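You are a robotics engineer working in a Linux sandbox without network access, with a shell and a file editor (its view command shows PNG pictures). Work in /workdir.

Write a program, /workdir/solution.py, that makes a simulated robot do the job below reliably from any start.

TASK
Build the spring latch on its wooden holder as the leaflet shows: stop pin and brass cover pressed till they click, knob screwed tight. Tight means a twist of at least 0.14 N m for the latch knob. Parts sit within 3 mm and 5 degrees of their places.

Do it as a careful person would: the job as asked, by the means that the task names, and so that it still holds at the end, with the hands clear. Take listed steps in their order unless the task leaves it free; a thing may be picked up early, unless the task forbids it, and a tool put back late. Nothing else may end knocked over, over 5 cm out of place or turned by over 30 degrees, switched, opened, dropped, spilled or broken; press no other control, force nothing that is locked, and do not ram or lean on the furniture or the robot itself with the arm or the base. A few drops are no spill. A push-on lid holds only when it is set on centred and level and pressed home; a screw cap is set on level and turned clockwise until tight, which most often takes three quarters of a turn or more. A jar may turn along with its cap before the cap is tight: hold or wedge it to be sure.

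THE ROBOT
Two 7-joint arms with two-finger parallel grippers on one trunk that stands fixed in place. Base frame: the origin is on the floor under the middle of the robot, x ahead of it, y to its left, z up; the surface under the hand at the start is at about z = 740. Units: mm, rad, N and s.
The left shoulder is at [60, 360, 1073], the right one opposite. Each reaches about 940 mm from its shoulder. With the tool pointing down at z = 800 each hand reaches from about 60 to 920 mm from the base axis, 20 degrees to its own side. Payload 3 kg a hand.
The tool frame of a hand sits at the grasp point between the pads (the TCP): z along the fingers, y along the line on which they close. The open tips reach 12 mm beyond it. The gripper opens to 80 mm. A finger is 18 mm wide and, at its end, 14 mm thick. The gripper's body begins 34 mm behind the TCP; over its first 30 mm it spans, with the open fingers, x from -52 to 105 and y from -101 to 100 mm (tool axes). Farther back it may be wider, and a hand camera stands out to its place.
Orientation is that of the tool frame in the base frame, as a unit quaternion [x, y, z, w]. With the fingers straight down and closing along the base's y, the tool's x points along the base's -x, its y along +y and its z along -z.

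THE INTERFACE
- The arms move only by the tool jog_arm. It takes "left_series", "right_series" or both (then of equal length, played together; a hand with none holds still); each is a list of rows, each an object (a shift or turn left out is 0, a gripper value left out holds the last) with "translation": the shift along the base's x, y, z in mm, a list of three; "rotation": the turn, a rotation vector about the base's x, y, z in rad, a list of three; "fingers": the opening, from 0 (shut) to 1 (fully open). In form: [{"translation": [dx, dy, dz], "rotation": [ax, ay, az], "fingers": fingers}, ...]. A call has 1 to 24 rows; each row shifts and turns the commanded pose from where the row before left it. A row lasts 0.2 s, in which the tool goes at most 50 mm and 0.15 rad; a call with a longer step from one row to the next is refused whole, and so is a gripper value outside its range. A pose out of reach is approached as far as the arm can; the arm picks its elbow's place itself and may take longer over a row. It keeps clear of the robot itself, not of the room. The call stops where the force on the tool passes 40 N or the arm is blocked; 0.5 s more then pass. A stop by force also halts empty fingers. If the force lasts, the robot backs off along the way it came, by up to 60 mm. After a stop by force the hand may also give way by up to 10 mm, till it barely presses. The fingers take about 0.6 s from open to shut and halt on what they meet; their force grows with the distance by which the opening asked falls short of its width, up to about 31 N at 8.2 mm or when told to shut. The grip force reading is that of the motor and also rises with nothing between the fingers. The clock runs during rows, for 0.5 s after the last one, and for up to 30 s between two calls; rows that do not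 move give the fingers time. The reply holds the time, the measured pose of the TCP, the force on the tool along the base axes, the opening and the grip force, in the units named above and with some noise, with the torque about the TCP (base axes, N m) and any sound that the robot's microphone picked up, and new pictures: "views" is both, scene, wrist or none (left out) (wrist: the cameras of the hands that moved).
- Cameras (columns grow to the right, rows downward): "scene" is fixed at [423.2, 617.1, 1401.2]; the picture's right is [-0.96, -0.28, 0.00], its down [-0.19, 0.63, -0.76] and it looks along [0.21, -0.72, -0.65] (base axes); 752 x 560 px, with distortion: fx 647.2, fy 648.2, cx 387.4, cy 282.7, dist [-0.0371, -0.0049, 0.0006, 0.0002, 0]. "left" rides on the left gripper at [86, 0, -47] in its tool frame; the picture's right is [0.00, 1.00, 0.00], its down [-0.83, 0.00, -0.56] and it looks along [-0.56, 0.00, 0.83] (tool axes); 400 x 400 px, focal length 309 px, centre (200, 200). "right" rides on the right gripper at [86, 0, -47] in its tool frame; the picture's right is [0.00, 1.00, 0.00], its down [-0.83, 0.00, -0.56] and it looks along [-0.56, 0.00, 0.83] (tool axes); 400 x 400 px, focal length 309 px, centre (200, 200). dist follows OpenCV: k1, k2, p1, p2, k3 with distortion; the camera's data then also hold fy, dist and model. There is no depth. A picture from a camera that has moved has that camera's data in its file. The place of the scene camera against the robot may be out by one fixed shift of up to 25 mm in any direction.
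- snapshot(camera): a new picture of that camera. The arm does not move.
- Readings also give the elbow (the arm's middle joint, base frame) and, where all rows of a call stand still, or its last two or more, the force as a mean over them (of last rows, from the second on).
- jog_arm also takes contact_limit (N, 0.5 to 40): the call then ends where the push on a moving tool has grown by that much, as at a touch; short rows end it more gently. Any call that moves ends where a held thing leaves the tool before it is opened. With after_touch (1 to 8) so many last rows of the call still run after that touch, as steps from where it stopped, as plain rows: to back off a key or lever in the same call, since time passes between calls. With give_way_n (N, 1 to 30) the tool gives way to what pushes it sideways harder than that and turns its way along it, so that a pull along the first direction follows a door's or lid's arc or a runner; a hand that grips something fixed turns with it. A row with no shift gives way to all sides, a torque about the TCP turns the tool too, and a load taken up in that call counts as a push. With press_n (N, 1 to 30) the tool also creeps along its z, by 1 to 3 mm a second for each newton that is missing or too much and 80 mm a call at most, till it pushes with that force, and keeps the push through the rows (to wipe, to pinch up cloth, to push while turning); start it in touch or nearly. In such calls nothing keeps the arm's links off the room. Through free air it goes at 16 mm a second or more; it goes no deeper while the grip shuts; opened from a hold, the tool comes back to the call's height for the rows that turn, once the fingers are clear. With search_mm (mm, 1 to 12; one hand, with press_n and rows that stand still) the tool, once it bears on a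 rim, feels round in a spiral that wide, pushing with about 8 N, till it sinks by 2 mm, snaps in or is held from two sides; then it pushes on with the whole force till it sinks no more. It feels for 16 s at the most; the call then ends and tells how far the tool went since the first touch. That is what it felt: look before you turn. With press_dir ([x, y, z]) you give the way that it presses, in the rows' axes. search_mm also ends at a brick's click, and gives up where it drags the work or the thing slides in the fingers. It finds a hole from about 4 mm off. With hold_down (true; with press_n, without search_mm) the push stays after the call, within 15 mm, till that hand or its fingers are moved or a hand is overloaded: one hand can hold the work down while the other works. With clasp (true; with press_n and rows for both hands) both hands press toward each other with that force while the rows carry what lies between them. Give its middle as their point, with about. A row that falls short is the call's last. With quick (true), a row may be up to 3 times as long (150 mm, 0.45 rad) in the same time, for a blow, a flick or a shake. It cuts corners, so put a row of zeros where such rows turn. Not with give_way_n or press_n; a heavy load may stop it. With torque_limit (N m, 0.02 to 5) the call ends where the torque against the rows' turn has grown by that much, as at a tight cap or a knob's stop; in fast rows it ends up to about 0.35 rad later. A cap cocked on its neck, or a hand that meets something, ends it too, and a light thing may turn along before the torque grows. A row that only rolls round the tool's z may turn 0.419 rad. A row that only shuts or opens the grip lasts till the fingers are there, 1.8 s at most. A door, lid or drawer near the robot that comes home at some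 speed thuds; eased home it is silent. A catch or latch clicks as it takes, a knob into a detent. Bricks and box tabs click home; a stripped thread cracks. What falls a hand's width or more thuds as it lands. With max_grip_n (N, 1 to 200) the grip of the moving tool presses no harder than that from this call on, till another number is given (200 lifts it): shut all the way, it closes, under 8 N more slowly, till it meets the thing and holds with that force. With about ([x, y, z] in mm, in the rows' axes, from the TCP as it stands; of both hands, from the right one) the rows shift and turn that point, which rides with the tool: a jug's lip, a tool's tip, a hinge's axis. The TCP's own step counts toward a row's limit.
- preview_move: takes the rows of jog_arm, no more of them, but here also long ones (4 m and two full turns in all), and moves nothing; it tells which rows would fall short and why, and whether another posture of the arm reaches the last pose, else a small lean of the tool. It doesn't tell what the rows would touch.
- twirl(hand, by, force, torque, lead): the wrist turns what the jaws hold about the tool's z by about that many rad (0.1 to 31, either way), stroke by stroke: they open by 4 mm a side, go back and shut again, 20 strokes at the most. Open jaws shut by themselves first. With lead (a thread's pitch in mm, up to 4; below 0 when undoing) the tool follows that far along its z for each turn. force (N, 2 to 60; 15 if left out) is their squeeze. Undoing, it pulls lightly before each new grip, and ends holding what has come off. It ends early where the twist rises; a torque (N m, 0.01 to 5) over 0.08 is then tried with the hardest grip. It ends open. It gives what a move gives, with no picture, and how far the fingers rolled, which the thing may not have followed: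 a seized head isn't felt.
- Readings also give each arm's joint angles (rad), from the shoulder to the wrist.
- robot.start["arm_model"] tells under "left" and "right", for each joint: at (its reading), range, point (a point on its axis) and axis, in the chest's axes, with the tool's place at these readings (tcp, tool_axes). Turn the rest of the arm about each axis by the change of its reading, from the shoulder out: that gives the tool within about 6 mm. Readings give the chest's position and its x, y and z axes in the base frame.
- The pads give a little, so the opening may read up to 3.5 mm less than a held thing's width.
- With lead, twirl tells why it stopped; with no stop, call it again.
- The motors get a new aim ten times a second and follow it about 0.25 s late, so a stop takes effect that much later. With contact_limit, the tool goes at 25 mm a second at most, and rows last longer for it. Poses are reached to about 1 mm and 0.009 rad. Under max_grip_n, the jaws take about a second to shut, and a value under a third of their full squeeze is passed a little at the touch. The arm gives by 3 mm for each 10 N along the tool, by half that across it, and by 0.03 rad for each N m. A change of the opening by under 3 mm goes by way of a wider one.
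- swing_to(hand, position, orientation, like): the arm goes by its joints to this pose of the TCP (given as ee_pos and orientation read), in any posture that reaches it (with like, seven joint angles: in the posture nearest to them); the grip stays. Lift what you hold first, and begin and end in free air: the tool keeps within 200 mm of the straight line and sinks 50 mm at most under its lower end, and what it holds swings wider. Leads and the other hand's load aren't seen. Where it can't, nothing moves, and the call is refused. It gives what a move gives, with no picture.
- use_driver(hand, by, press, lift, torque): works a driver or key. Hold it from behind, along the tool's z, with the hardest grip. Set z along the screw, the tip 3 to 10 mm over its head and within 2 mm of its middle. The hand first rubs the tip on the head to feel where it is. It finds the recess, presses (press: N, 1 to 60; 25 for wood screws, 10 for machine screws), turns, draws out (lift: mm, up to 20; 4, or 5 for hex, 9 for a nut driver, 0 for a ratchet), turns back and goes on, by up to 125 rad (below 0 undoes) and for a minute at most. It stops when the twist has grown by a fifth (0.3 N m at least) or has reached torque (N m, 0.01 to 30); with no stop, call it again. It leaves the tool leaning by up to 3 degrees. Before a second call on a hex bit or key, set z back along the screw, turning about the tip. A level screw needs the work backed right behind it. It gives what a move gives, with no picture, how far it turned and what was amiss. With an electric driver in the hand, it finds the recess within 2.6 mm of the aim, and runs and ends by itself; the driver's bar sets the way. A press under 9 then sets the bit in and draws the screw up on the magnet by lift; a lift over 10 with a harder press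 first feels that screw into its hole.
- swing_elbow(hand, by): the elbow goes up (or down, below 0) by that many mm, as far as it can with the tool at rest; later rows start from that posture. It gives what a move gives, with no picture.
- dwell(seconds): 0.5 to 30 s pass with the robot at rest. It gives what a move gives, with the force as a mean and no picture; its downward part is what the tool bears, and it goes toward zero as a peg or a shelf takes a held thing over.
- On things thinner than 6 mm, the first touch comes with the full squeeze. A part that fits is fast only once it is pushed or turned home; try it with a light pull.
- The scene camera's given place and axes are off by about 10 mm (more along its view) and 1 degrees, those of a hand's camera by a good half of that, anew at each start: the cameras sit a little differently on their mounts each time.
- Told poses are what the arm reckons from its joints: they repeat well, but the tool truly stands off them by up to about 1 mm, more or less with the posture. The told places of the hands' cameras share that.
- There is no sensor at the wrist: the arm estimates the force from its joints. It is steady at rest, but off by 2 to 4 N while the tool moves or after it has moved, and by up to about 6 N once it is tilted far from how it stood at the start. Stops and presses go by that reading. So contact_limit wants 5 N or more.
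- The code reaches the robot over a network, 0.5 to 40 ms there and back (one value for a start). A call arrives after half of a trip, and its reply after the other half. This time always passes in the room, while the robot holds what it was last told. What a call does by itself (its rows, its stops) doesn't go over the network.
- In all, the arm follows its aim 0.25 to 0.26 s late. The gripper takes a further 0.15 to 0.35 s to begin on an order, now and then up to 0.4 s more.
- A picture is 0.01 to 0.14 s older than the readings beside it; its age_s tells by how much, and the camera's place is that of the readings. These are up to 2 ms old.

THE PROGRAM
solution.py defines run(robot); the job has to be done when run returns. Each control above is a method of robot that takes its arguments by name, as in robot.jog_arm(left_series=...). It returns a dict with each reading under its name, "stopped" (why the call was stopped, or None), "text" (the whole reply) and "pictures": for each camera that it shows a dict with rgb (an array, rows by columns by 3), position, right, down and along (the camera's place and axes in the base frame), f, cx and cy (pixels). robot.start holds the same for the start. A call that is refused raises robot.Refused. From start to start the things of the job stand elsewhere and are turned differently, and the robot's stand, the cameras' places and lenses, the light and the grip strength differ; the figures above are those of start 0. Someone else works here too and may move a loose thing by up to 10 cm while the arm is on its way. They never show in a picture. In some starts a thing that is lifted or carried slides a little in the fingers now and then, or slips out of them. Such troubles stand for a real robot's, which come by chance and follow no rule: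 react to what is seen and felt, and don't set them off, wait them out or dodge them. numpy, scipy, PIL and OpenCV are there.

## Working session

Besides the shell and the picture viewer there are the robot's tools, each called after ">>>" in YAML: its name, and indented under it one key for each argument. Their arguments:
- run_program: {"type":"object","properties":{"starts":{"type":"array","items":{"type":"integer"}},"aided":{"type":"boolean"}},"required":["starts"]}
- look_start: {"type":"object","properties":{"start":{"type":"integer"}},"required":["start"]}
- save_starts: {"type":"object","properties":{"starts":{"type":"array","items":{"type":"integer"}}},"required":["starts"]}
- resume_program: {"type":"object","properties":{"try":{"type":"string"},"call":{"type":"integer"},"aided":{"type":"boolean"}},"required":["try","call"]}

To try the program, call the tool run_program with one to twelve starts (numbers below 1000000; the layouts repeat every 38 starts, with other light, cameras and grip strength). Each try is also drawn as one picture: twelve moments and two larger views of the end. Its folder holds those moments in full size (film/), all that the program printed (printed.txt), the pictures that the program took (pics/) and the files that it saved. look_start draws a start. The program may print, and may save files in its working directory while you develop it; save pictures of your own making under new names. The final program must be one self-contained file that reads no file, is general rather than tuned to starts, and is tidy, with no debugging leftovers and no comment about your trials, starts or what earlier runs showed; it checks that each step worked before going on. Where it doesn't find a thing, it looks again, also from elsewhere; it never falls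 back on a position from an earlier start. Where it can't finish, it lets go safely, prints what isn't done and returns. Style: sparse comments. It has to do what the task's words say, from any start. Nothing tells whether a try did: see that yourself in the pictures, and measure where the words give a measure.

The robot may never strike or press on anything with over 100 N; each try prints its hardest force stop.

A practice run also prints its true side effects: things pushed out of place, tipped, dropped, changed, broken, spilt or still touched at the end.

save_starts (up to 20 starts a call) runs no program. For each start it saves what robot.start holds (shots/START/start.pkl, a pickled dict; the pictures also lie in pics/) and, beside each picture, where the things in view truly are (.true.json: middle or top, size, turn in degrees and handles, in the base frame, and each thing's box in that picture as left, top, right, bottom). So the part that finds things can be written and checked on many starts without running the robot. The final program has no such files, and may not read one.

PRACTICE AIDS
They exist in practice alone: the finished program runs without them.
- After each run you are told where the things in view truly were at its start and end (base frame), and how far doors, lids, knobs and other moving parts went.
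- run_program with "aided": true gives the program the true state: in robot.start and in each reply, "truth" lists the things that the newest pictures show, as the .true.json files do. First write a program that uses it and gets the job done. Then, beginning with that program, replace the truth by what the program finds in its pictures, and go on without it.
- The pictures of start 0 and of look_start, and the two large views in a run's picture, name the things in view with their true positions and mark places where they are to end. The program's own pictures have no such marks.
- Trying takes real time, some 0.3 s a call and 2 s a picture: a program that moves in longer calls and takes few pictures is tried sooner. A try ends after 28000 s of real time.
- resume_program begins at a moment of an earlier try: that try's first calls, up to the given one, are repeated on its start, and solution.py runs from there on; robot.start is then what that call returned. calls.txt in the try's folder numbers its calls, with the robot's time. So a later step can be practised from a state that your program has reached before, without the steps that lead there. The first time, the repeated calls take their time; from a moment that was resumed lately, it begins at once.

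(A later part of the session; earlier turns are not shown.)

```bash
cd /workdir && cat src/g_job.py
```

```text
# ---------------------------------------------------------------- handling

class Hands(Bench):
    """Taking things and setting them down."""

    def holds(self, thing, pose, **limits):
        return Holds(self.table, self.arms, thing, pose, **limits)

    def free_spots(self, thing, rests):
        return self.table.spots(thing, rests, [(WORK_ROOM, self.holder.pose)])

    def choose(self, here, goal):
        for plan in here.plans(goal)[:8]:
            self.make_way(plan.arm)
            there = self.table.route(plan.arm, plan.arm.pose, plan.take)
            on = self.table.route(plan.arm, plan.take, goal.way[-1] @ plan.leave, here.thing, inv(plan.grip))
            if there and on and plan.arm.reaches(there + on + [plan.leave]):
                return plan
        return None

    def choose_among(self, here, goals):
        return next(filter(None, (self.choose(here, goal) for goal in goals)), None)

    def reach(self, thing, plan):
        """Brings the open fingers round the thing; False if it turns out to lie otherwise than planned."""
        arm, views, others = plan.arm, [], self.others(thing)
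        thing.pose = planned = plan.take @ inv(plan.grip @ plan.skew)
        over = move(*25 * unit(UP - plan.take[:3, 1] * plan.take[2, 1]))
        self.go(arm, self.table.raised(move(z=40) @ over @ plan.take))
        arm.open(plan.opening)
        for far in (True, False):
            views.append(arm.look())
            thing.pose = fit(thing.shape, thing.pose, views, (5, 5, 0.1, 0.03, 0.03, 8), (8, 5, 3, 2), others)
            if certainty(thing.kind, thing.pose, views[-1:], others) < 0.36:
                thing.sure = False
                return False
            turned = best_variant(thing.kind, [(view, thing.pose) for view in views], others)
            if turned or norm(thing.pose[:3, 3] - planned[:3, 3]) > 6:
                thing.pose = variants(thing.kind, thing.pose)[turned]
                return False
            take = thing.pose @ plan.grip @ plan.skew
            take[2, 3] = plan.take[2, 3]
            if far:
                self.doubt(views)
                arm.follow([move(z=max(0, arm.pose[2, 3] - take[2, 3] - 50)) @ over @ take, over @ take], 20)
        arm.settle(over @ take, 0.6)
        thing.known = False
        if arm.feel(take):
            if arm.pose[2, 3] > take[2, 3] + 3:
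                thing.sure = False
                raise Setback(f"the fingers met something over the {thing.kind.name}")
            arm.rise(1.5)
        return True

    def take(self, thing, plan, slack=3):
        """Grips and lifts the thing; False if it turns out to lie otherwise than planned."""
        if not self.reach(thing, plan):
            return False
        arm = plan.arm
        arm.shut()
        if abs(arm.width - plan.width) > slack or arm.width < 4:
            arm.open(plan.opening)
            thing.sure = False
            raise Setback(f"the {thing.kind.name} wasn't gripped well")
        arm.load, arm.grip_width, arm.taken_at, arm.in_hand = thing, arm.width, thing.pose, inv(arm.pose) @ thing.pose
        arm.in_hand[1, 3] = inv(plan.grip)[1, 3]
        arm.as_seen = self.fit_load(arm, arm.look(), arm.in_hand)
        arm.rise(10, 4)
        arm.follow([self.table.raised(arm.pose, thing, arm.in_hand)])
        return True

    def tug(self, thing):
        """Pinches a thing that the fingers get at only askew, and draws or lifts it to where they can take it."""
        def free(offset):
            tool = offset @ plan.take
            return (np.isfinite(plan.arm.strain(tool)) and self.table.room(plan.arm, tool, plan.opening, thing) > 0
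                    and all(gap(thing.shape, offset @ thing.pose, *o) > min(3, gap(thing.shape, thing.pose, *o) - 0.5)
                            for o in self.table.obstacles(thing)))

        here = self.holds(thing, thing.pose, skew=True)
        plan = self.choose(here, here)
        if not plan:
            return False
        arm, on_table = plan.arm, lowest(thing.shape, thing.pose) < TABLE + 2
        pulls = [apply(turn(z=a), (d, 0, 0)) for a in range(0, 360, 20) for d in (25, 45, 70) if on_table]
        for pull in sorted(pulls, key=lambda pull: norm((thing.centre + pull)[:2] - MIDDLE)):
            if all(free(move(*pull * k / 5)) for k in range(1, 6)) and self.holds(thing, move(*pull) @ thing.pose).possible:
                if self.reach(thing, plan):
                    before = arm.pose
                    arm.shut(12)
                    arm.feel(move(*pull) @ arm.pose, 4, 12)
                    thing.pose, thing.sure = arm.pose @ inv(before) @ thing.pose, False
                    arm.open(plan.opening)
                    arm.rise(30, 10)
                return True
        for pose in self.free_spots(thing, [thing.kind.resting(thing.pose)]):
            if here.open_way(False) and free(pose @ inv(thing.pose)):
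                if self.take(thing, plan, slack=40):
                    self.put_down(arm, pose)
                    thing.sure = False
                return True
        return False

    @staticmethod
    def fit_load(arm, view, in_hand):
        return inv(view.tool) @ fit(arm.load.shape, view.tool @ in_hand, [view], (1, 0.5, 1, 0.5, 3, 1), (6, 4, 3, 2), axes=view.tool)

    def see_load(self, arm, view):
        """Follows the load's sliding in the fingers, by how its picture has changed since it was gripped."""
        thing = arm.load
        slides = np.vstack([shifted(turn(y=a), x=(6, 1.5), z=(7.5, 1.5)) for a in range(-16, 17, 4)]) @ arm.as_seen
        score, _ = view.match(thing.shape, view.tool @ slides, 3, thing.kind.material)
        options = [arm.as_seen] + [self.fit_load(arm, view, start) for start in (arm.as_seen, slides[score.argmax()])]
        best = options[np.argmax([support(thing.shape, view.tool @ option, view)[0] - handicap
                                  for option, handicap in zip(options, (0, 0.04, 0.1))])]
        arm.in_hand, arm.as_seen = best @ inv(arm.as_seen) @ arm.in_hand, best
        thing.pose = view.tool @ arm.in_hand

    def see_work(self, view, base):
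        """Refits the holder with all that is on it, then the thing that the next part goes onto."""
        def refit(thing, start, spread):
            others = self.others(thing)
            pose = fit(thing.shape, start, [view], spread, (6, 4, 3, 2), others)
            share, length = support(thing.shape, pose, view, others)
            return pose if share > 0.5 and length > 40 else thing.pose

        if base.placed:
            change = refit(self.holder, self.holder.pose, (1.5, 1.5, 0.5, 0.01, 0.01, 0.5)) @ inv(self.holder.pose)
            for thing in self.table.things:
                if thing.placed:
                    thing.pose = change @ thing.pose
        if base is not self.holder:
            free = base.kind is BAR and not any(arm.anchored for arm in self.arms)
            start = slid(base.shape, base.pose, view, self.others(base), 8) if free else base.pose
            base.pose = refit(base, start, (1, 1, 0.02, 0.01, 0.01, 0.5))

    def hover(self, arm, base, place, heights):
        """Brings the load over its place on the base by sight; returns the tool's pose for that place."""
        self.go(arm, move(z=heights[0]) @ base.pose @ place @ inv(arm.in_hand))
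        for height in heights[1:] + heights[-1:]:
            view = arm.look()
            self.see_load(arm, view)
            self.see_work(view, base)
            leave = base.pose @ place @ inv(arm.in_hand)
            arm.follow([move(z=height) @ leave], 12)
        arm.settle(move(z=heights[-1]) @ leave)
        return leave

    def lower(self, arm, leave, rim=2.2):
        """Lowers the load into its place, feeling round if it stays on a rim; tells how far above the place it ends."""
        arm.feel(move(z=-1.5) @ leave, 2)
        if arm.pose[2, 3] > leave[2, 3] + rim:
            arm.press(9, search_mm=2)
        return arm.pose[2, 3] - leave[2, 3]

    def release(self, arm):
        thing = arm.load
        thing.pose = arm.pose @ arm.in_hand
        arm.open(arm.grip_width + 6)
        arm.rise(30, 10)

    def put_down(self, arm, pose):
        """Sets the load down at a pose on the table or the board."""
        thing = arm.load
        self.go(arm, move(z=20) @ pose @ inv(arm.in_hand))
        self.see_load(arm, arm.look())
        leave = pose @ inv(arm.in_hand)
        arm.feel(move(z=max(-1.5, TABLE + 1 - lowest(hand(arm.width), leave))) @ leave, 2.5, 6)
        self.release(arm)
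        may_fall = thing.kind in TUMBLERS or lowest(thing.shape, pose) > TABLE + 1 or any(map(thing.kind.askew, (pose, arm.taken_at)))
        thing.pose, thing.sure = pose, not may_fall

    def plan_relay(self, here, rests, goals):
        """A way to a free spot on the table: if possible, one from which the thing gets to one of the goals."""
        thing, options = here.thing, []
        for pose in self.free_spots(thing, rests) if here.possible else ():
            there = self.holds(thing, pose)
            if here.plans(there, 0):
                if not goals or any(there.plans(goal, 0) for goal in goals):
                    options.insert(0, there)
                    break
                if norm(pose[:3, 3] - thing.pose[:3, 3]) > 40 or thing.pose[2, 2] < -0.5 and thing.kind in TUMBLERS:
                    options.append(there)
        return self.choose_among(here, options[:4])

    def shift(self, thing, *goals):
        """Moves the thing to be out of the way or to be gripped anew. A leaning hand can stand it up on the board only."""
        kind, board, here = thing.kind, self.kit[0], self.holds(thing, thing.pose)
        tumbled, stands = max((thing.pose @ kind.twins)[:, 2, 2]) < (0.99 if kind.axis else 0.7), []
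        rests = [kind.resting(turn(y=tilt)) for tilt in PUT_TILTS.get(kind, ())] or kind.rests
        if (kind is KNOB or tumbled) and kind in STANDS and board.sure:
            stands = [self.holds(thing, pose) for pose in board.pose @ STANDS[kind] if norm(pose - thing.pose) > 9]
        elif tumbled and kind is COVER:
            stands = [self.holds(thing, pose) for pose in itertools.islice(self.free_spots(thing, rests[:1]), 24)]
        plan = self.choose_among(here, stands) or self.plan_relay(here, rests, (*goals, *stands) if tumbled else goals)
        if plan and self.take(thing, plan):
            arm, pose = plan.arm, plan.leave @ inv(plan.grip)
            if kind is KNOB and lowest(thing.shape, pose) > TABLE + 5:
                place = inv(board.pose) @ pose
                if self.lower(arm, self.hover(arm, board, place, (30, 10)), 3) > 3:
                    raise Setback("the knob didn't go into its board")
                self.release(arm)
                thing.pose, thing.known = board.pose @ place, True
            else:
                self.put_down(arm, pose)
        return bool(plan)

    def bring(self, thing, base, place, **limits):
        """Takes the thing so that it can go to its place on the base; returns the arm and the place as it suits the grip."""
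        sought = [thing]
        for _ in range(12):
            if not thing.sure and not self.search(thing):
                raise Stuck(f"the {thing.kind.name} wasn't found")
            for other in self.table.loose(*sought):
                if not other.sure and not self.search(other):
                    sought.append(other)
            if not thing.sure:
                continue
            if thing.kind in TUMBLERS and thing.pose[2, 2] < 0.99 and not thing.known:
                self.inspect(thing, thing.pose)
                continue
            pose = base.pose @ place
            goal = self.holds(thing, pose, **limits)
            plan = not thing.kind.askew(thing.pose) and self.choose(self.holds(thing, thing.pose), goal)
            if plan:
                fitting = inv(base.pose) @ plan.leave @ inv(plan.grip)
                if self.take(thing, plan):
                    return plan.arm, fitting
            elif not thing.known:
                self.inspect(thing, thing.pose)
            elif not goal.possible:
                if not self.clear(thing, pose, **limits):
                    break
            elif not (self.shift(thing, goal) or self.clear(thing, thing.pose) or self.tug(thing)
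                      or self.clear(thing, thing.pose, skew=True)):
                break
        thing.known = False
        raise Setback(f"the {thing.kind.name} couldn't be taken")

    def clear(self, thing, pose, **limits):
        """Sees to a loose thing that keeps the hands from holding the thing at this pose; False if there is none."""
        def distance(other):
            return min(gap(thing.shape, offset @ pose, other.shape, other.pose, 150) for offset in (np.eye(4), *limits.get("way", ())))

        near = sorted((t for t in self.table.loose(thing) if distance(t) < 150), key=distance)[:4]
        for group in itertools.chain([()], *(itertools.combinations(near, n) for n in (1, 2, 4))):
            if Holds(self.table.without(group), self.arms, thing, pose, **limits).possible:
                for other in group:
                    if not other.sure:
                        other.pose = other.pose if self.search(other) else None
                    elif not other.known:
                        self.inspect(other, other.pose)
                    elif not (self.shift(other) or self.tug(other)):
                        continue
                    return True
                if not group:
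                    break
        return False


# ---------------------------------------------------------------- the job

class Job(Hands):
    def verify(self, arm, thing, base, place):
        """Looks whether the thing sits in its place, from a second side if in doubt."""
        thing.pose, thing.placed = base.pose @ place, True
        views = [arm.look()]
        while True:
            self.see_work(views[-1], base)
            thing.pose, others = base.pose @ place, self.others(thing)
            seen = fit(thing.shape, thing.pose, views, (1, 1, 1, 2, 2, 2), (6, 4, 3, 2), others)
            shown, off = support(thing.shape, seen, views[-1], others)[0] > 0.4, inv(thing.pose) @ seen
            if shown and norm(off[:3, 3]) < 3 and norm(rotvec(off)) < 5:
                return
            if len(views) > 2:
                thing.pose, thing.sure, thing.placed = seen, False, False
                raise Setback(f"the {thing.kind.name} doesn't sit in its place")
            views.append(self.look_at(thing.centre, 110, unlike=views))

    def insert(self, thing, base, place, clear):
        arm, place = self.bring(thing, base, place)
        for _ in range(3):
            if self.lower(arm, self.hover(arm, base, place, (clear + 25, clear + 3))) < 2.5:
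                self.release(arm)
                return self.verify(arm, thing, base, place)
        raise Setback(f"the {thing.kind.name} didn't go in")

    def lay_spring(self, spring, plate):
        """Its coils hide where it ends, so it is felt onto the stop and against the left posts before it goes down."""
        arm, place = self.bring(spring, plate, move(-9.5, 0, 15.7))
        along = plate.pose[:3, 0]
        over_stop = self.hover(arm, plate, move(7.5) @ place, (45, 20))
        arm.feel(move(z=-3) @ over_stop, 1.5, 6)
        on_stop = arm.pose[2, 3]
        arm.rise(3)
        if not arm.feel(move(*-16 * along) @ arm.pose, 1.5, 6):
            raise Setback("the spring didn't meet the posts")
        posts = move(z=on_stop - over_stop[2, 3]) @ move(*along * ((arm.pose - over_stop)[:3, 3] @ along)) @ over_stop
        for back in (1.2, 0.4, 2):
            arm.settle(move(*back * along) @ move(z=3) @ posts)
            arm.feel(move(*back * along) @ move(z=-5) @ posts, 1.5, 6)
            if arm.pose[2, 3] < on_stop - 0.9:
                self.release(arm)
                return self.verify(arm, spring, plate, place)
            arm.rise(4)
        raise Setback("the spring didn't go in")

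    def slide_bar(self, bar, plate):
        """The far end can't be seen and may droop, so it is tried higher up if it meets the guide."""
        way = [move(*plate.pose[:3, 0] * d) for d in (40, 80, 130)]
        arm, place = self.bring(bar, plate, BAR_PLACE, way=way)
        for y, z in ((0, 1), (0, 6), (0, 11), (0, -4), (4, 3), (-4, 3)):
            self.hover(arm, plate, move(130, y, z) @ place, (30, 0))
            tools = [plate.pose @ move(*offset) @ place @ inv(arm.in_hand)
                     for offset in ((130, y, z), (108, y, z), (100, 0, 0), (65, 0, 0), (30, 0, 0), (0, 0, 0))]
            met = next((k for k in range(1, len(tools)) if arm.feel(tools[k], 4, 15)), None)
            if not met:
                arm.settle(tools[-1], 0.7)
                self.release(arm)
                return self.verify(arm, bar, plate, place)
            if any(arm.feel(tool, 4, 25) for tool in tools[met - 1::-1]):
                self.release(arm)
                raise Stuck("the bar is jammed in the guides")
        raise Setback("the bar doesn't slide in")

    def snap(self, arm, base, place, clear):
        """Presses the load into its place till it clicks."""
        thing, arm.heard = arm.load, ""
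        for _ in range(3):
            leave = self.hover(arm, base, place, (clear + 25, clear + 2))
            arm.feel(move(z=-1.5) @ leave, 2)
            arm.press_on(11)
            if not arm.clicked and arm.pose[2, 3] > leave[2, 3] + 4.6:
                arm.press(10, search_mm=2)
            for force in (17, 24):
                if arm.pose[2, 3] < leave[2, 3] + 4.6:
                    arm.press_on(force)
            if not arm.clicked:
                arm.jog([STILL] * 3)
                arm.rise(3, 1)
            if arm.clicked:
                arm.load, thing.pose, thing.placed = None, base.pose @ place, True
                arm.press(8)
                arm.open(arm.grip_width + 6)
                return arm.rise(30, 10)
        raise Setback(f"the {thing.kind.name} didn't click")

    def steady(self, arm, bar, plate):
        """Grips the bar by its free end, from the side away from the other hand, and brings it to its place."""
        holds = self.holds(bar, bar.pose, only=arm, keep_out=[(LEFT_SIDE, self.holder.pose)])
        plans = holds.plans(holds, 0)
        if not plans:
            raise Setback("the bar's end is out of reach")
        grip, error = inv(bar.pose) @ plans[0].take, BAR_PLACE[0, 3] - (inv(plate.pose) @ bar.pose)[0, 3]
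        self.travel(arm, bar.pose @ move(25, 0, 25) @ grip)
        arm.open(plans[0].opening)
        self.see_work(arm.look(), self.holder)
        arm.settle(move(z=15) @ bar.pose @ grip, 0.4)
        if arm.feel(bar.pose @ grip):
            raise Setback("the fingers met something over the bar")
        arm.shut()
        arm.anchored = True
        if abs(error) > 1:
            before = arm.pose[:3, 3]
            arm.feel(move(*error * bar.pose[:3, 0]) @ arm.pose, 2, 10)
            bar.pose = move(*(arm.pose[:3, 3] - before) * (1, 1, 0)) @ bar.pose

    def set_pin(self, pin, bar, plate):
        """The pin's hole overhangs the guide, so the other hand keeps the bar from being levered out."""
        left, right = self.arms
        while self.clear(bar, bar.pose, only=right, keep_out=[(LEFT_SIDE, self.holder.pose)]):
            pass
        _, place = self.bring(pin, bar, PIN_PLACE, only=left, keep_out=[(RIGHT_SIDE, self.holder.pose)], lean=33, margin=1.2)
        self.go(left, move(z=40) @ bar.pose @ place @ inv(left.in_hand))
        self.see_work(left.look(), bar)
        self.steady(right, bar, plate)
        self.snap(left, bar, place, 6.5)
        right.open(24)
        right.rise(30, 10)

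    def set_cover(self, cover, plate):
        arm, place = self.bring(cover, plate, move(z=3), lean=33)
        self.snap(arm, plate, place, 26)

    def start_thread(self, arm, plate, place):
        """Sets the knob on and turns it without letting go; it has caught if it sinks, or holds against a light pull."""
        leave = self.hover(arm, plate, place, (13, 12.5))
        free = arm.force[2]
        arm.feel(move(z=3) @ leave, 1.5, 6)
        if arm.pose[2, 3] > leave[2, 3] + 8.5:
            return False
        arm.press(6)
        touch = arm.pose
        arm.roll(-150, press_n=6, press_dir=[0, 0, -1])
        if arm.pose[2, 3] < touch[2, 3] - 0.25:
            return True
        for _ in range(7):
            arm.jog([{"translation": [0, 0, 1.5]}] + [STILL] * 3)
            if arm.force[2] < free - 3:
                arm.feel(move(z=touch[2, 3] - arm.pose[2, 3]) @ arm.pose, 1.5, 12)
                return True
        return False

    @staticmethod
    def tighten(arm, frame):
        """Grips the knob along the slot, which centres the bar, and turns it; it is tight if the twist stops that twice."""
        tool = min((frame @ turn(z=a) @ DOWN for a in (90, -90)), key=lambda T: arm.strain(T) + arm.strain(T @ turn(z=70)))
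        arm.follow(arm.sweep(arm.pose, tool))
        arm.settle(tool)
        arm.shut()
        tight = all("torque" in str(arm.jog([{"rotation": [0, 0, -0.04]}] * n, torque_limit=0.3)["stopped"]) for n in (22, 8))
        arm.open(42)
        return tight

    def screw(self, knob, bar, plate):
        way = [about((bar.pose @ KNOB_PLACE)[:3, 3], turn(z=-a)) for a in range(30, 151, 30)]
        arm, place = self.bring(knob, bar, KNOB_PLACE, way=way, lean=0)
        for _ in range(4):
            self.hover(arm, bar, place, (35,))
            through_slot = inv(plate.pose) @ bar.pose @ place
            through_slot[1, 3] /= 3
            if self.start_thread(arm, plate, through_slot):
                break
        else:
            raise Setback("the knob didn't catch its thread")
        arm.load, knob.pose, knob.placed = None, bar.pose @ place, True
        seat = move(*(plate.pose @ BAR_PLACE @ KNOB_PLACE)[:2, 3], (knob.pose @ inv(arm.in_hand))[2, 3])
        rolled = 0
        for _ in range(10):
            try:
                over = move(z=max(0, 5.5 - rolled / 6.3)) @ seat
                arm.open(42)
                arm.settle(over @ turn(z=yaw_of(arm.pose @ DOWN)) @ DOWN)
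                reply = arm.note(self.robot.twirl(hand=arm.side, by=11, force=15, torque=0.08, lead=1))
                rolled += reply["fingers rolled"]
                over[2, 3] = arm.pose[2, 3]
                if (rolled > 30 or reply["stopped"]) and self.tighten(arm, over @ turn(z=yaw_of(plate.pose))):
                    return arm.rise(30, 10)
            except Setback:
                continue
        raise Stuck("the knob doesn't get tight")

    def steps(self):
        _, plate, cover, bar, knob, first, second, pin, spring = self.kit
        return {
            "finding the parts": self.get_bearings,
            "plate": lambda: self.insert(plate, self.holder, move(z=18.2), 9),
            "left guide": lambda: self.insert(first, plate, move(-42, 0, 16), 16),
            "right guide": lambda: self.insert(second, plate, move(42, 0, 16), 16),
            "spring": lambda: self.lay_spring(spring, plate),
            "bar": lambda: self.slide_bar(bar, plate),
            "stop pin": lambda: self.set_pin(pin, bar, plate),
            "cover": lambda: self.set_cover(cover, plate),
            "knob": lambda: self.screw(knob, bar, plate),
        }

    def attempt(self, step):
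        for _ in range(10):
            try:
                return step()
            except (Setback, self.robot.Refused) as trouble:
                reason = str(trouble)
                self.recover()
        raise Stuck(reason)

    def recover(self):
        """Frees both hands and lifts them clear; a load goes back to where it was taken from."""
        for arm in sorted(self.arms, key=lambda a: bool(a.load)):
            for _ in range(3):
                with suppress(Setback, self.robot.Refused):
                    if arm.anchored:
                        arm.open(24)
                    arm.follow([self.table.raised(arm.pose, arm.load, arm.in_hand)], 10)
                    if arm.load:
                        self.put_down(arm, arm.taken_at)
                    break


def run(robot):
    job = Job(robot)
    to_do = job.steps()
    try:
        for name, step in list(to_do.items()):
            job.attempt(step)
            del to_do[name]
    except Stuck as reason:
        job.recover()
        print(f"Stopped: {reason}. Not done: {', '.join(to_do)}.")
    for arm in job.arms:
        with suppress(Setback, robot.Refused):
            job.park(arm)
```

```bash
cd /workdir && cat src/d_arm.py src/e_plan.py
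```

```text
# ---------------------------------------------------------------- moving

STILL = {"translation": [0, 0, 0]}


class Setback(Exception):
    """A step went wrong in a way that a new look and another try may mend."""


class Stuck(Exception):
    """The job can't be finished."""


def lean_of(T):
    """The turn (degrees) that takes straight down onto the tool's z."""
    return unit(np.cross((0, 0, -1), T[:3, 2])) * np.degrees(np.arccos(np.clip(-T[2, 2], -1, 1)))


def rows_between(poses):
    return [{"translation": (b[:3, 3] - a[:3, 3]).tolist(), "rotation": np.radians(rotvec(b @ inv(a))).tolist()}
            for a, b in zip(poses, poses[1:])]


def steps(a, b, n):
    shift, rotation = b[:3, 3] - a[:3, 3], rotvec(b @ inv(a))
    return [move(*shift * k / n) @ about(a[:3, 3], turn(*rotation * k / n)) @ a for k in range(n + 1)]


def divide(poses, mm, degrees):
    """The same way in steps that are no longer than this."""
    way = [poses[0]]
    for a, b in zip(poses, poses[1:]):
        length = max(norm(b[:3, 3] - a[:3, 3]) / mm, norm(rotvec(b @ inv(a))) / degrees)
        way += steps(a, b, max(1, int(np.ceil(length))))[1:]
    return way


class Arm:
    def __init__(self, robot, side, readings):
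        self.robot, self.side, self.readings = robot, side, readings
        self.sign = 1 if side == "left" else -1
        self.shoulder = np.add(robot.start["chest position"], robot.start["arm_model"][side]["point"][0])
        self.camera = Camera()
        self.load = self.in_hand = self.as_seen = self.grip_width = self.taken_at = None
        self.anchored, self.heard = False, ""

    @property
    def pose(self):
        T = move(*self.readings[self.side + "_ee_pos"])
        T[:3, :3] = Rotation.from_quat(self.readings[self.side + "_orientation"]).as_matrix()
        return T

    @property
    def width(self):
        return self.readings[self.side + "_width"]

    @property
    def force(self):
        return np.array(self.readings[self.side + "_force"])

    @property
    def clicked(self):
        return max(map(self.heard.rfind, ("snap", "click"))) > self.heard.rfind("pop")

    def wrist(self, T):
        """For tool poses: about where the wrist's middle is, and the last joint's angle in degrees."""
        z = T[..., :3, 2]
        inward = unit((self.shoulder - T[..., :3, 3]) * (1, 1, 0))
        inward = unit(inward - z * (inward * z).sum(-1, keepdims=True))
        across = np.cross(z, inward)
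        offset = unit(inward + 0.8 * across * across[..., 2:])
        angle = -self.sign * np.degrees(np.arctan2((np.cross(offset, T[..., :3, 0]) * z).sum(-1), (offset * T[..., :3, 0]).sum(-1)))
        return T[..., :3, 3] - 207 * z + 88 * offset, wrap(angle + 45) - 45

    def strain(self, T):
        """How awkward tool poses are for this arm; infinite where they are out of reach."""
        wrist, angle = self.wrist(T)
        span = norm(wrist - self.shoulder, axis=-1)
        lean = np.degrees(np.arccos(np.clip(-T[..., 2, 2], -1, 1)))
        cost = lean / 15 + abs(angle + 20) / 300 + 1.5 * ramp(span, 680, 714) + span / 1000 + ramp(abs(angle + 45), 135, 160)
        return np.where((span < 714) & (abs(angle + 45) < 160) & (lean < 54), cost, np.inf)

    def heading(self, T, angle):
        """The tool's yaw, with as many full turns as suit that angle of the last joint."""
        yaw = yaw_of(turn(*-lean_of(T)) @ T @ DOWN)
        near = np.degrees(np.arctan2(*(T[:3, 3] - self.shoulder)[1::-1])) + self.sign * angle
        return near + wrap(yaw - near)

    def sweep(self, a, b):
        """Poses from a to b that turn the wrist the way round that its last joint allows."""
        ends = np.array([np.r_[T[:3, 3], lean_of(T), self.heading(T, self.wrist(T)[1])] for T in (a, b)])
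        change = ends[1] - ends[0]
        n = 1 + int(max(norm(change[:3]) / 130, norm(change[3:6]) / 25, abs(change[6]) / 40))
        return [move(*s[:3]) @ turn(*s[3:6]) @ turn(z=s[6]) @ DOWN for s in np.linspace(*ends, n + 1)]

    def reaches(self, poses):
        poses = [self.pose] + list(poses)
        keep = np.unique(np.linspace(0, len(poses) - 1, 25).round().astype(int))
        try:
            reply = self.robot.preview_move(**{self.side + "_series": rows_between([poses[k] for k in keep])})
        except self.robot.Refused:
            return False
        return "fall short" not in reply["text"]

    def note(self, reply):
        self.readings.update(reply)
        self.heard += str(reply.get("heard") or "")
        if self.load and (self.width < self.grip_width - 3 or "left the tool" in str(reply["stopped"])):
            lost, pose = self.load, self.pose @ self.in_hand
            lost.pose, lost.sure = move(z=TABLE - lowest(lost.shape, pose)) @ pose, False
            self.load = None
            self.jog([STILL])
            self.open(self.grip_width + 6)
            raise Setback(f"the {lost.kind.name} slipped out of the fingers")
        return reply

    def jog(self, rows, **options):
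        for k in range(0, len(rows), 24):
            reply = self.note(self.robot.jog_arm(**{self.side + "_series": rows[k:k + 24]}, **options))
            if reply["stopped"]:
                break
        return reply

    def follow(self, poses, speed=45):
        """Goes through free air, speed mm a row at most."""
        speed = min(speed, 30) if self.load else speed
        way = divide([self.pose, *poses], speed, 8)
        for _ in range(2):
            stop = self.jog(rows_between(way))["stopped"]
            if stop and "left the tool" not in stop:
                raise Setback(f"the {self.side} arm was stopped on its way")
            apart = [norm(T[:3, 3] - self.pose[:3, 3]) for T in way]
            if apart[-1] < 4:
                break
            way = divide([self.pose, *way[np.argmin(apart):]], speed, 8)

    def settle(self, target, within=0.25):
        for _ in range(5):
            if norm(self.pose[:2, 3] - target[:2, 3]) < within and norm(rotvec(target @ inv(self.pose))) < 0.5:
                break
            self.follow([target])

    def feel(self, target, speed=3, limit=7):
        """Goes slowly to the target; tells whether it met something on the way."""
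        return bool(self.jog(rows_between(divide([self.pose, target], speed, 2)), contact_limit=limit)["stopped"])

    def press(self, force, rows=4, **options):
        return self.jog([STILL] * rows, press_n=force, press_dir=[0, 0, -1], **options)

    def press_on(self, force):
        """Presses till it clicks or sinks no more."""
        height = np.inf
        while not self.clicked and self.pose[2, 3] < height - 0.6:
            height = self.pose[2, 3]
            self.press(force, 5)

    def roll(self, degrees, **options):
        n = int(abs(degrees) / 8) + 1
        self.jog([{"rotation": [0, 0, np.radians(degrees) / n]}] * n + [STILL] * 2, **options)

    def rise(self, height, speed=20):
        self.follow([move(z=height) @ self.pose], speed)

    def open(self, width):
        self.load, self.anchored = None, False
        self.jog([{"fingers": min(width / 80, 1)}])

    def shut(self, force=60):
        self.jog([{"fingers": 0}], max_grip_n=force)
        self.jog([STILL])

    def view(self, picture):
        tool = np.eye(4)
        tool[:3, :3] = Rotation.from_matrix(np.array([picture[k] for k in ("right", "down", "along")]).T).as_matrix()
        tool = tool @ inv(MOUNT)
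        tool[:3, 3] = self.pose[:3, 3]
        return View(self.camera, picture, tool, self.width)

    def look(self):
        return self.view(self.jog([STILL], views="wrist")["pictures"][self.side])


# ---------------------------------------------------------------- planning

Plan = namedtuple("Plan", "cost arm take opening skew leave grip width")


class Thing:
    def __init__(self, kind, pose=None):
        self.kind, self.shape, self.pose = kind, kind.shape, pose
        self.sure, self.known, self.placed = pose is not None, False, False

    @property
    def centre(self):
        return apply(self.pose, self.shape.centre)


def gap(a, pose_a, b, pose_b, enough=15.0):
    """About how far apart two shapes are, up to enough."""
    least = enough
    if norm(apply(pose_a, a.centre) - apply(pose_b, b.centre)) < a.radius + b.radius + enough:
        for one, other, T in ((a, b, inv(pose_b) @ pose_a), (b, a, inv(pose_a) @ pose_b)):
            P = apply(T, one.points)
            P = P[((P > other.corners.min(0) - enough) & (P < other.corners.max(0) + enough)).all(1)]
            least = min(least, other.distance(P).min()) if len(P) else least
    return least


class Table:
    """What is known of the things on the table, and the ways among them."""

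    def __init__(self):
        self.things, self.walls, self.bounds = [], [], None

    def loose(self, *apart):
        return [t for t in self.things if t not in apart and t.pose is not None and not t.placed and t.kind is not BOARD]

    def floor(self, P):
        """The height of what a thing at each of these points would lie on."""
        z = np.full(len(P), TABLE)
        for thing in self.things:
            if thing.sure and (thing.kind is BOARD or thing.placed and thing.kind in (HOLDER, PLATE)):
                x, y, top = thing.shape.solids[0].max((0, 1))
                local = apply(inv(thing.pose), P)[:, :2]
                z[(abs(local) < (x, y)).all(1)] = thing.pose[2, 3] + top
                if thing.kind is BOARD:
                    z[norm(local - SOCKET[:2, 3], axis=1) < 3] = thing.pose[2, 3] + SOCKET[2, 3]
        return z

    def without(self, things):
        table = copy.copy(self)
        table.things = [t for t in self.things if t not in things]
        return table

    def obstacles(self, *apart):
        return [(t.shape, t.pose) for t in self.things if t not in apart and t.pose is not None] + self.walls

    def room(self, arm, tool, width, thing=None, keep_out=()):
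        """How much the hand and wrist have to spare at this pose."""
        wrist = arm.wrist(tool)[0]
        least = wrist[2] - TABLE - 70
        for shape, pose in self.obstacles(thing) + list(keep_out):
            if least > -1:
                least = min(least, gap(hand(width), tool, shape, pose), shape.distance(apply(inv(pose), [wrist]))[0] - 65)
        return least

    def raised(self, tool, load=None, in_hand=None):
        """The pose straight above from which the hand and its load pass over everything."""
        low = min(lowest(hand(80), tool), lowest(load.shape, tool @ in_hand) if load else np.inf)
        top = max([TABLE + 44] + [apply(t.pose, t.shape.corners)[:, 2].max() for t in self.things
                                  if t is not load and t.pose is not None])
        return move(z=max(0, top + 10 - low)) @ tool

    def route(self, arm, start, end, load=None, in_hand=None):
        """Poses up from start, over the things and down to end; None if the leaflet is in every way."""
        a, b = self.raised(start, load, in_hand), self.raised(end, load, in_hand)
        for pull in (0, 60, 140):
            c, d = (move(*unit((arm.shoulder - T[:3, 3]) * (1, 1, 0)) * pull) @ T for T in (a, b))
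            poses = [self.raised(T, load, in_hand) for T in [a] * bool(pull) + arm.sweep(c, d) + [b] * bool(pull)]
            between = divide(poses, 40, 12)[1:-1]
            if all(gap(shape, T @ offset, *wall) > 4 for T in between for wall in self.walls
                   for shape, offset in [(hand(50), np.eye(4))] + ([(load.shape, in_hand)] if load else [])):
                return poses + [end]
        return None

    def spots(self, thing, rests, keep_out):
        """Free poses for the thing on the table, those with room round them and near the middle first."""
        obstacles = self.obstacles(thing) + keep_out
        low, high = self.bounds
        P = np.array([(x, y, TABLE + 3) for x in np.arange(low[0], high[0], 10) for y in np.arange(low[1], high[1], 10)])
        room = np.min([shape.distance(apply(inv(pose), P)) for shape, pose in obstacles]
                      + [(P[:, :2] - low).min(1), (high - P[:, :2]).min(1)], 0)
        cost = norm(P[:, :2] - MIDDLE, axis=1) / 200 + norm(P - thing.centre, axis=1) / 600 - np.minimum(room - thing.shape.radius, 45) / 20
        places = []
        for _ in range(6):
            places.append(P[cost.argmin(), :2])
            cost[norm(P[:, :2] - places[-1], axis=1) < 70] = np.inf
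        for rest, place in itertools.product(rests, places):
            for yaw in thing.kind.yaws(rest, 30):
                pose = move(*place, TABLE) @ turn(z=yaw) @ rest
                corners = apply(pose, thing.shape.corners)[:, :2]
                if (corners > low).all() and (corners < high).all() and all(gap(thing.shape, pose, *o) > 10 for o in obstacles):
                    yield pose


class Holds:
    """The grips with which the arms can hold a thing at one pose and along a way of offsets from it.

    The hand leans by so many degrees at most; with 0 it is also centred. The shut fingers keep margin mm from
    all else. With skew, they come askew.
    """

    def __init__(self, table, arms, thing, pose, way=(), lean=90, only=None, keep_out=(), margin=-1, skew=False):
        self.table, self.arms, self.thing, self.pose, self.keep_out = table, arms, thing, pose, keep_out
        self.grips, self.way, self.margin, self.known = thing.kind.grips + thing.kind.pinches * skew, (np.eye(4), *way), margin, {}
        self.skews = np.array(SKEWS if skew else SKEWS[:1])
        grips = np.array([grip for _, grip, _ in self.grips])
        tools = pose @ np.array(thing.kind.twins) @ grips[:, None]
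        bad = (abs(tools[..., 2, 1]) > (0.5 if thing.kind.askew(pose) else 0.1)) | (-tools[..., 2, 2] < np.cos(np.radians(lean + 3)))
        bad |= (not lean) & (abs(grips[:, None, 0, 3]) > 0.01)
        bad = np.repeat(bad, len(self.skews), 1)
        self.tools = (tools[:, :, None] @ self.skews).reshape(len(grips), -1, 4, 4)
        bad |= np.array([lowest(hand(width + 8), tools) for (_, _, width), tools in zip(self.grips, self.tools)]) < TABLE + 0.6
        self.cost = np.full((len(arms), *bad.shape), np.inf)
        if self.open_way(skew):
            extra = np.resize([norm(rotvec(T) * (2, 1, 1)) / 10 for T in self.skews], bad.shape)
            for arm, cost in zip(arms, self.cost):
                if only in (None, arm):
                    cost[~bad] = np.max([arm.strain(offset @ self.tools[~bad]) for offset in self.way], 0) + extra[~bad]

    def open_way(self, skew):
        """Whether nothing is in the way of the thing itself."""
        thing, pose = self.thing, self.pose
        if pose is not thing.pose:
            return all(gap(thing.shape, offset @ pose, t.shape, t.pose) > 3 for offset in self.way for t in self.table.loose(thing))
        return skew or thing.placed or all(gap(thing.shape, move(z=z) @ pose, *other) > -2.5
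                                           for z in (12, 20, 28) for other in self.table.obstacles(thing))

    def room(self, arm, tool, width):
        return min(self.table.room(arm, offset @ tool, width, self.thing, self.keep_out) for offset in self.way)

    def openings(self, tool, width):
        if len(self.skews) == 1:
            return width + 12, width + 6
        return [opening for opening in np.arange(width + 12, 80, 6) if lowest(hand(opening), tool) > TABLE + 0.6
                and gap(hand(opening), tool, self.thing.shape, self.pose) > 2][:1]

    def stands(self, a, g):
        """(cost, tool, opening, skew) for that arm and grip, the best first."""
        if (a, g) not in self.known:
            arm, cost, width, found = self.arms[a], self.cost[a, g], self.grips[g][2], []
            for k in np.argsort(cost)[:np.isfinite(cost).sum()]:
                if len(found) > 2 and cost[k] > found[0][0] + 0.5:
                    break
                tool = self.tools[g, k]
                shut = self.room(arm, tool, width)
                for narrow, opening in enumerate(self.openings(tool, width) if shut > self.margin else ()):
                    room = self.room(arm, tool, opening)
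                    if room > (0.4 if narrow else 2.5):
                        found.append((cost[k] + 0.5 * narrow + ramp(room, 4, 0) + ramp(shut, 4, -1), tool, opening,
                                      self.skews[k % len(self.skews)]))
                        break
                found.sort(key=lambda f: f[0])
            self.known[a, g] = found[:3]
        return self.known[a, g]

    def plans(self, goal, slack=0.7):
        """Ways to take the thing here and leave it at the goal's pose, the best first."""
        bound = self.cost.min(2) + goal.cost.min(2) + [cost for cost, _, _ in self.grips]
        found = []
        for k in np.argsort(bound, axis=None)[:np.isfinite(bound).sum()]:
            a, g = np.unravel_index(k, bound.shape)
            if found and bound[a, g] > found[0].cost + slack:
                break
            cost, grip, width = self.grips[g]
            if self.stands(a, g):
                found += [Plan(cost + here[0] + there[0], self.arms[a], *here[1:], there[1], grip, width)
                          for here, there in itertools.product(self.stands(a, g), goal.stands(a, g))]
                found.sort(key=lambda plan: plan.cost)
        return found

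    @property
    def possible(self):
        return any(self.stands(a, g) for a, g in np.argwhere(np.isfinite(self.cost.min(2))))
```

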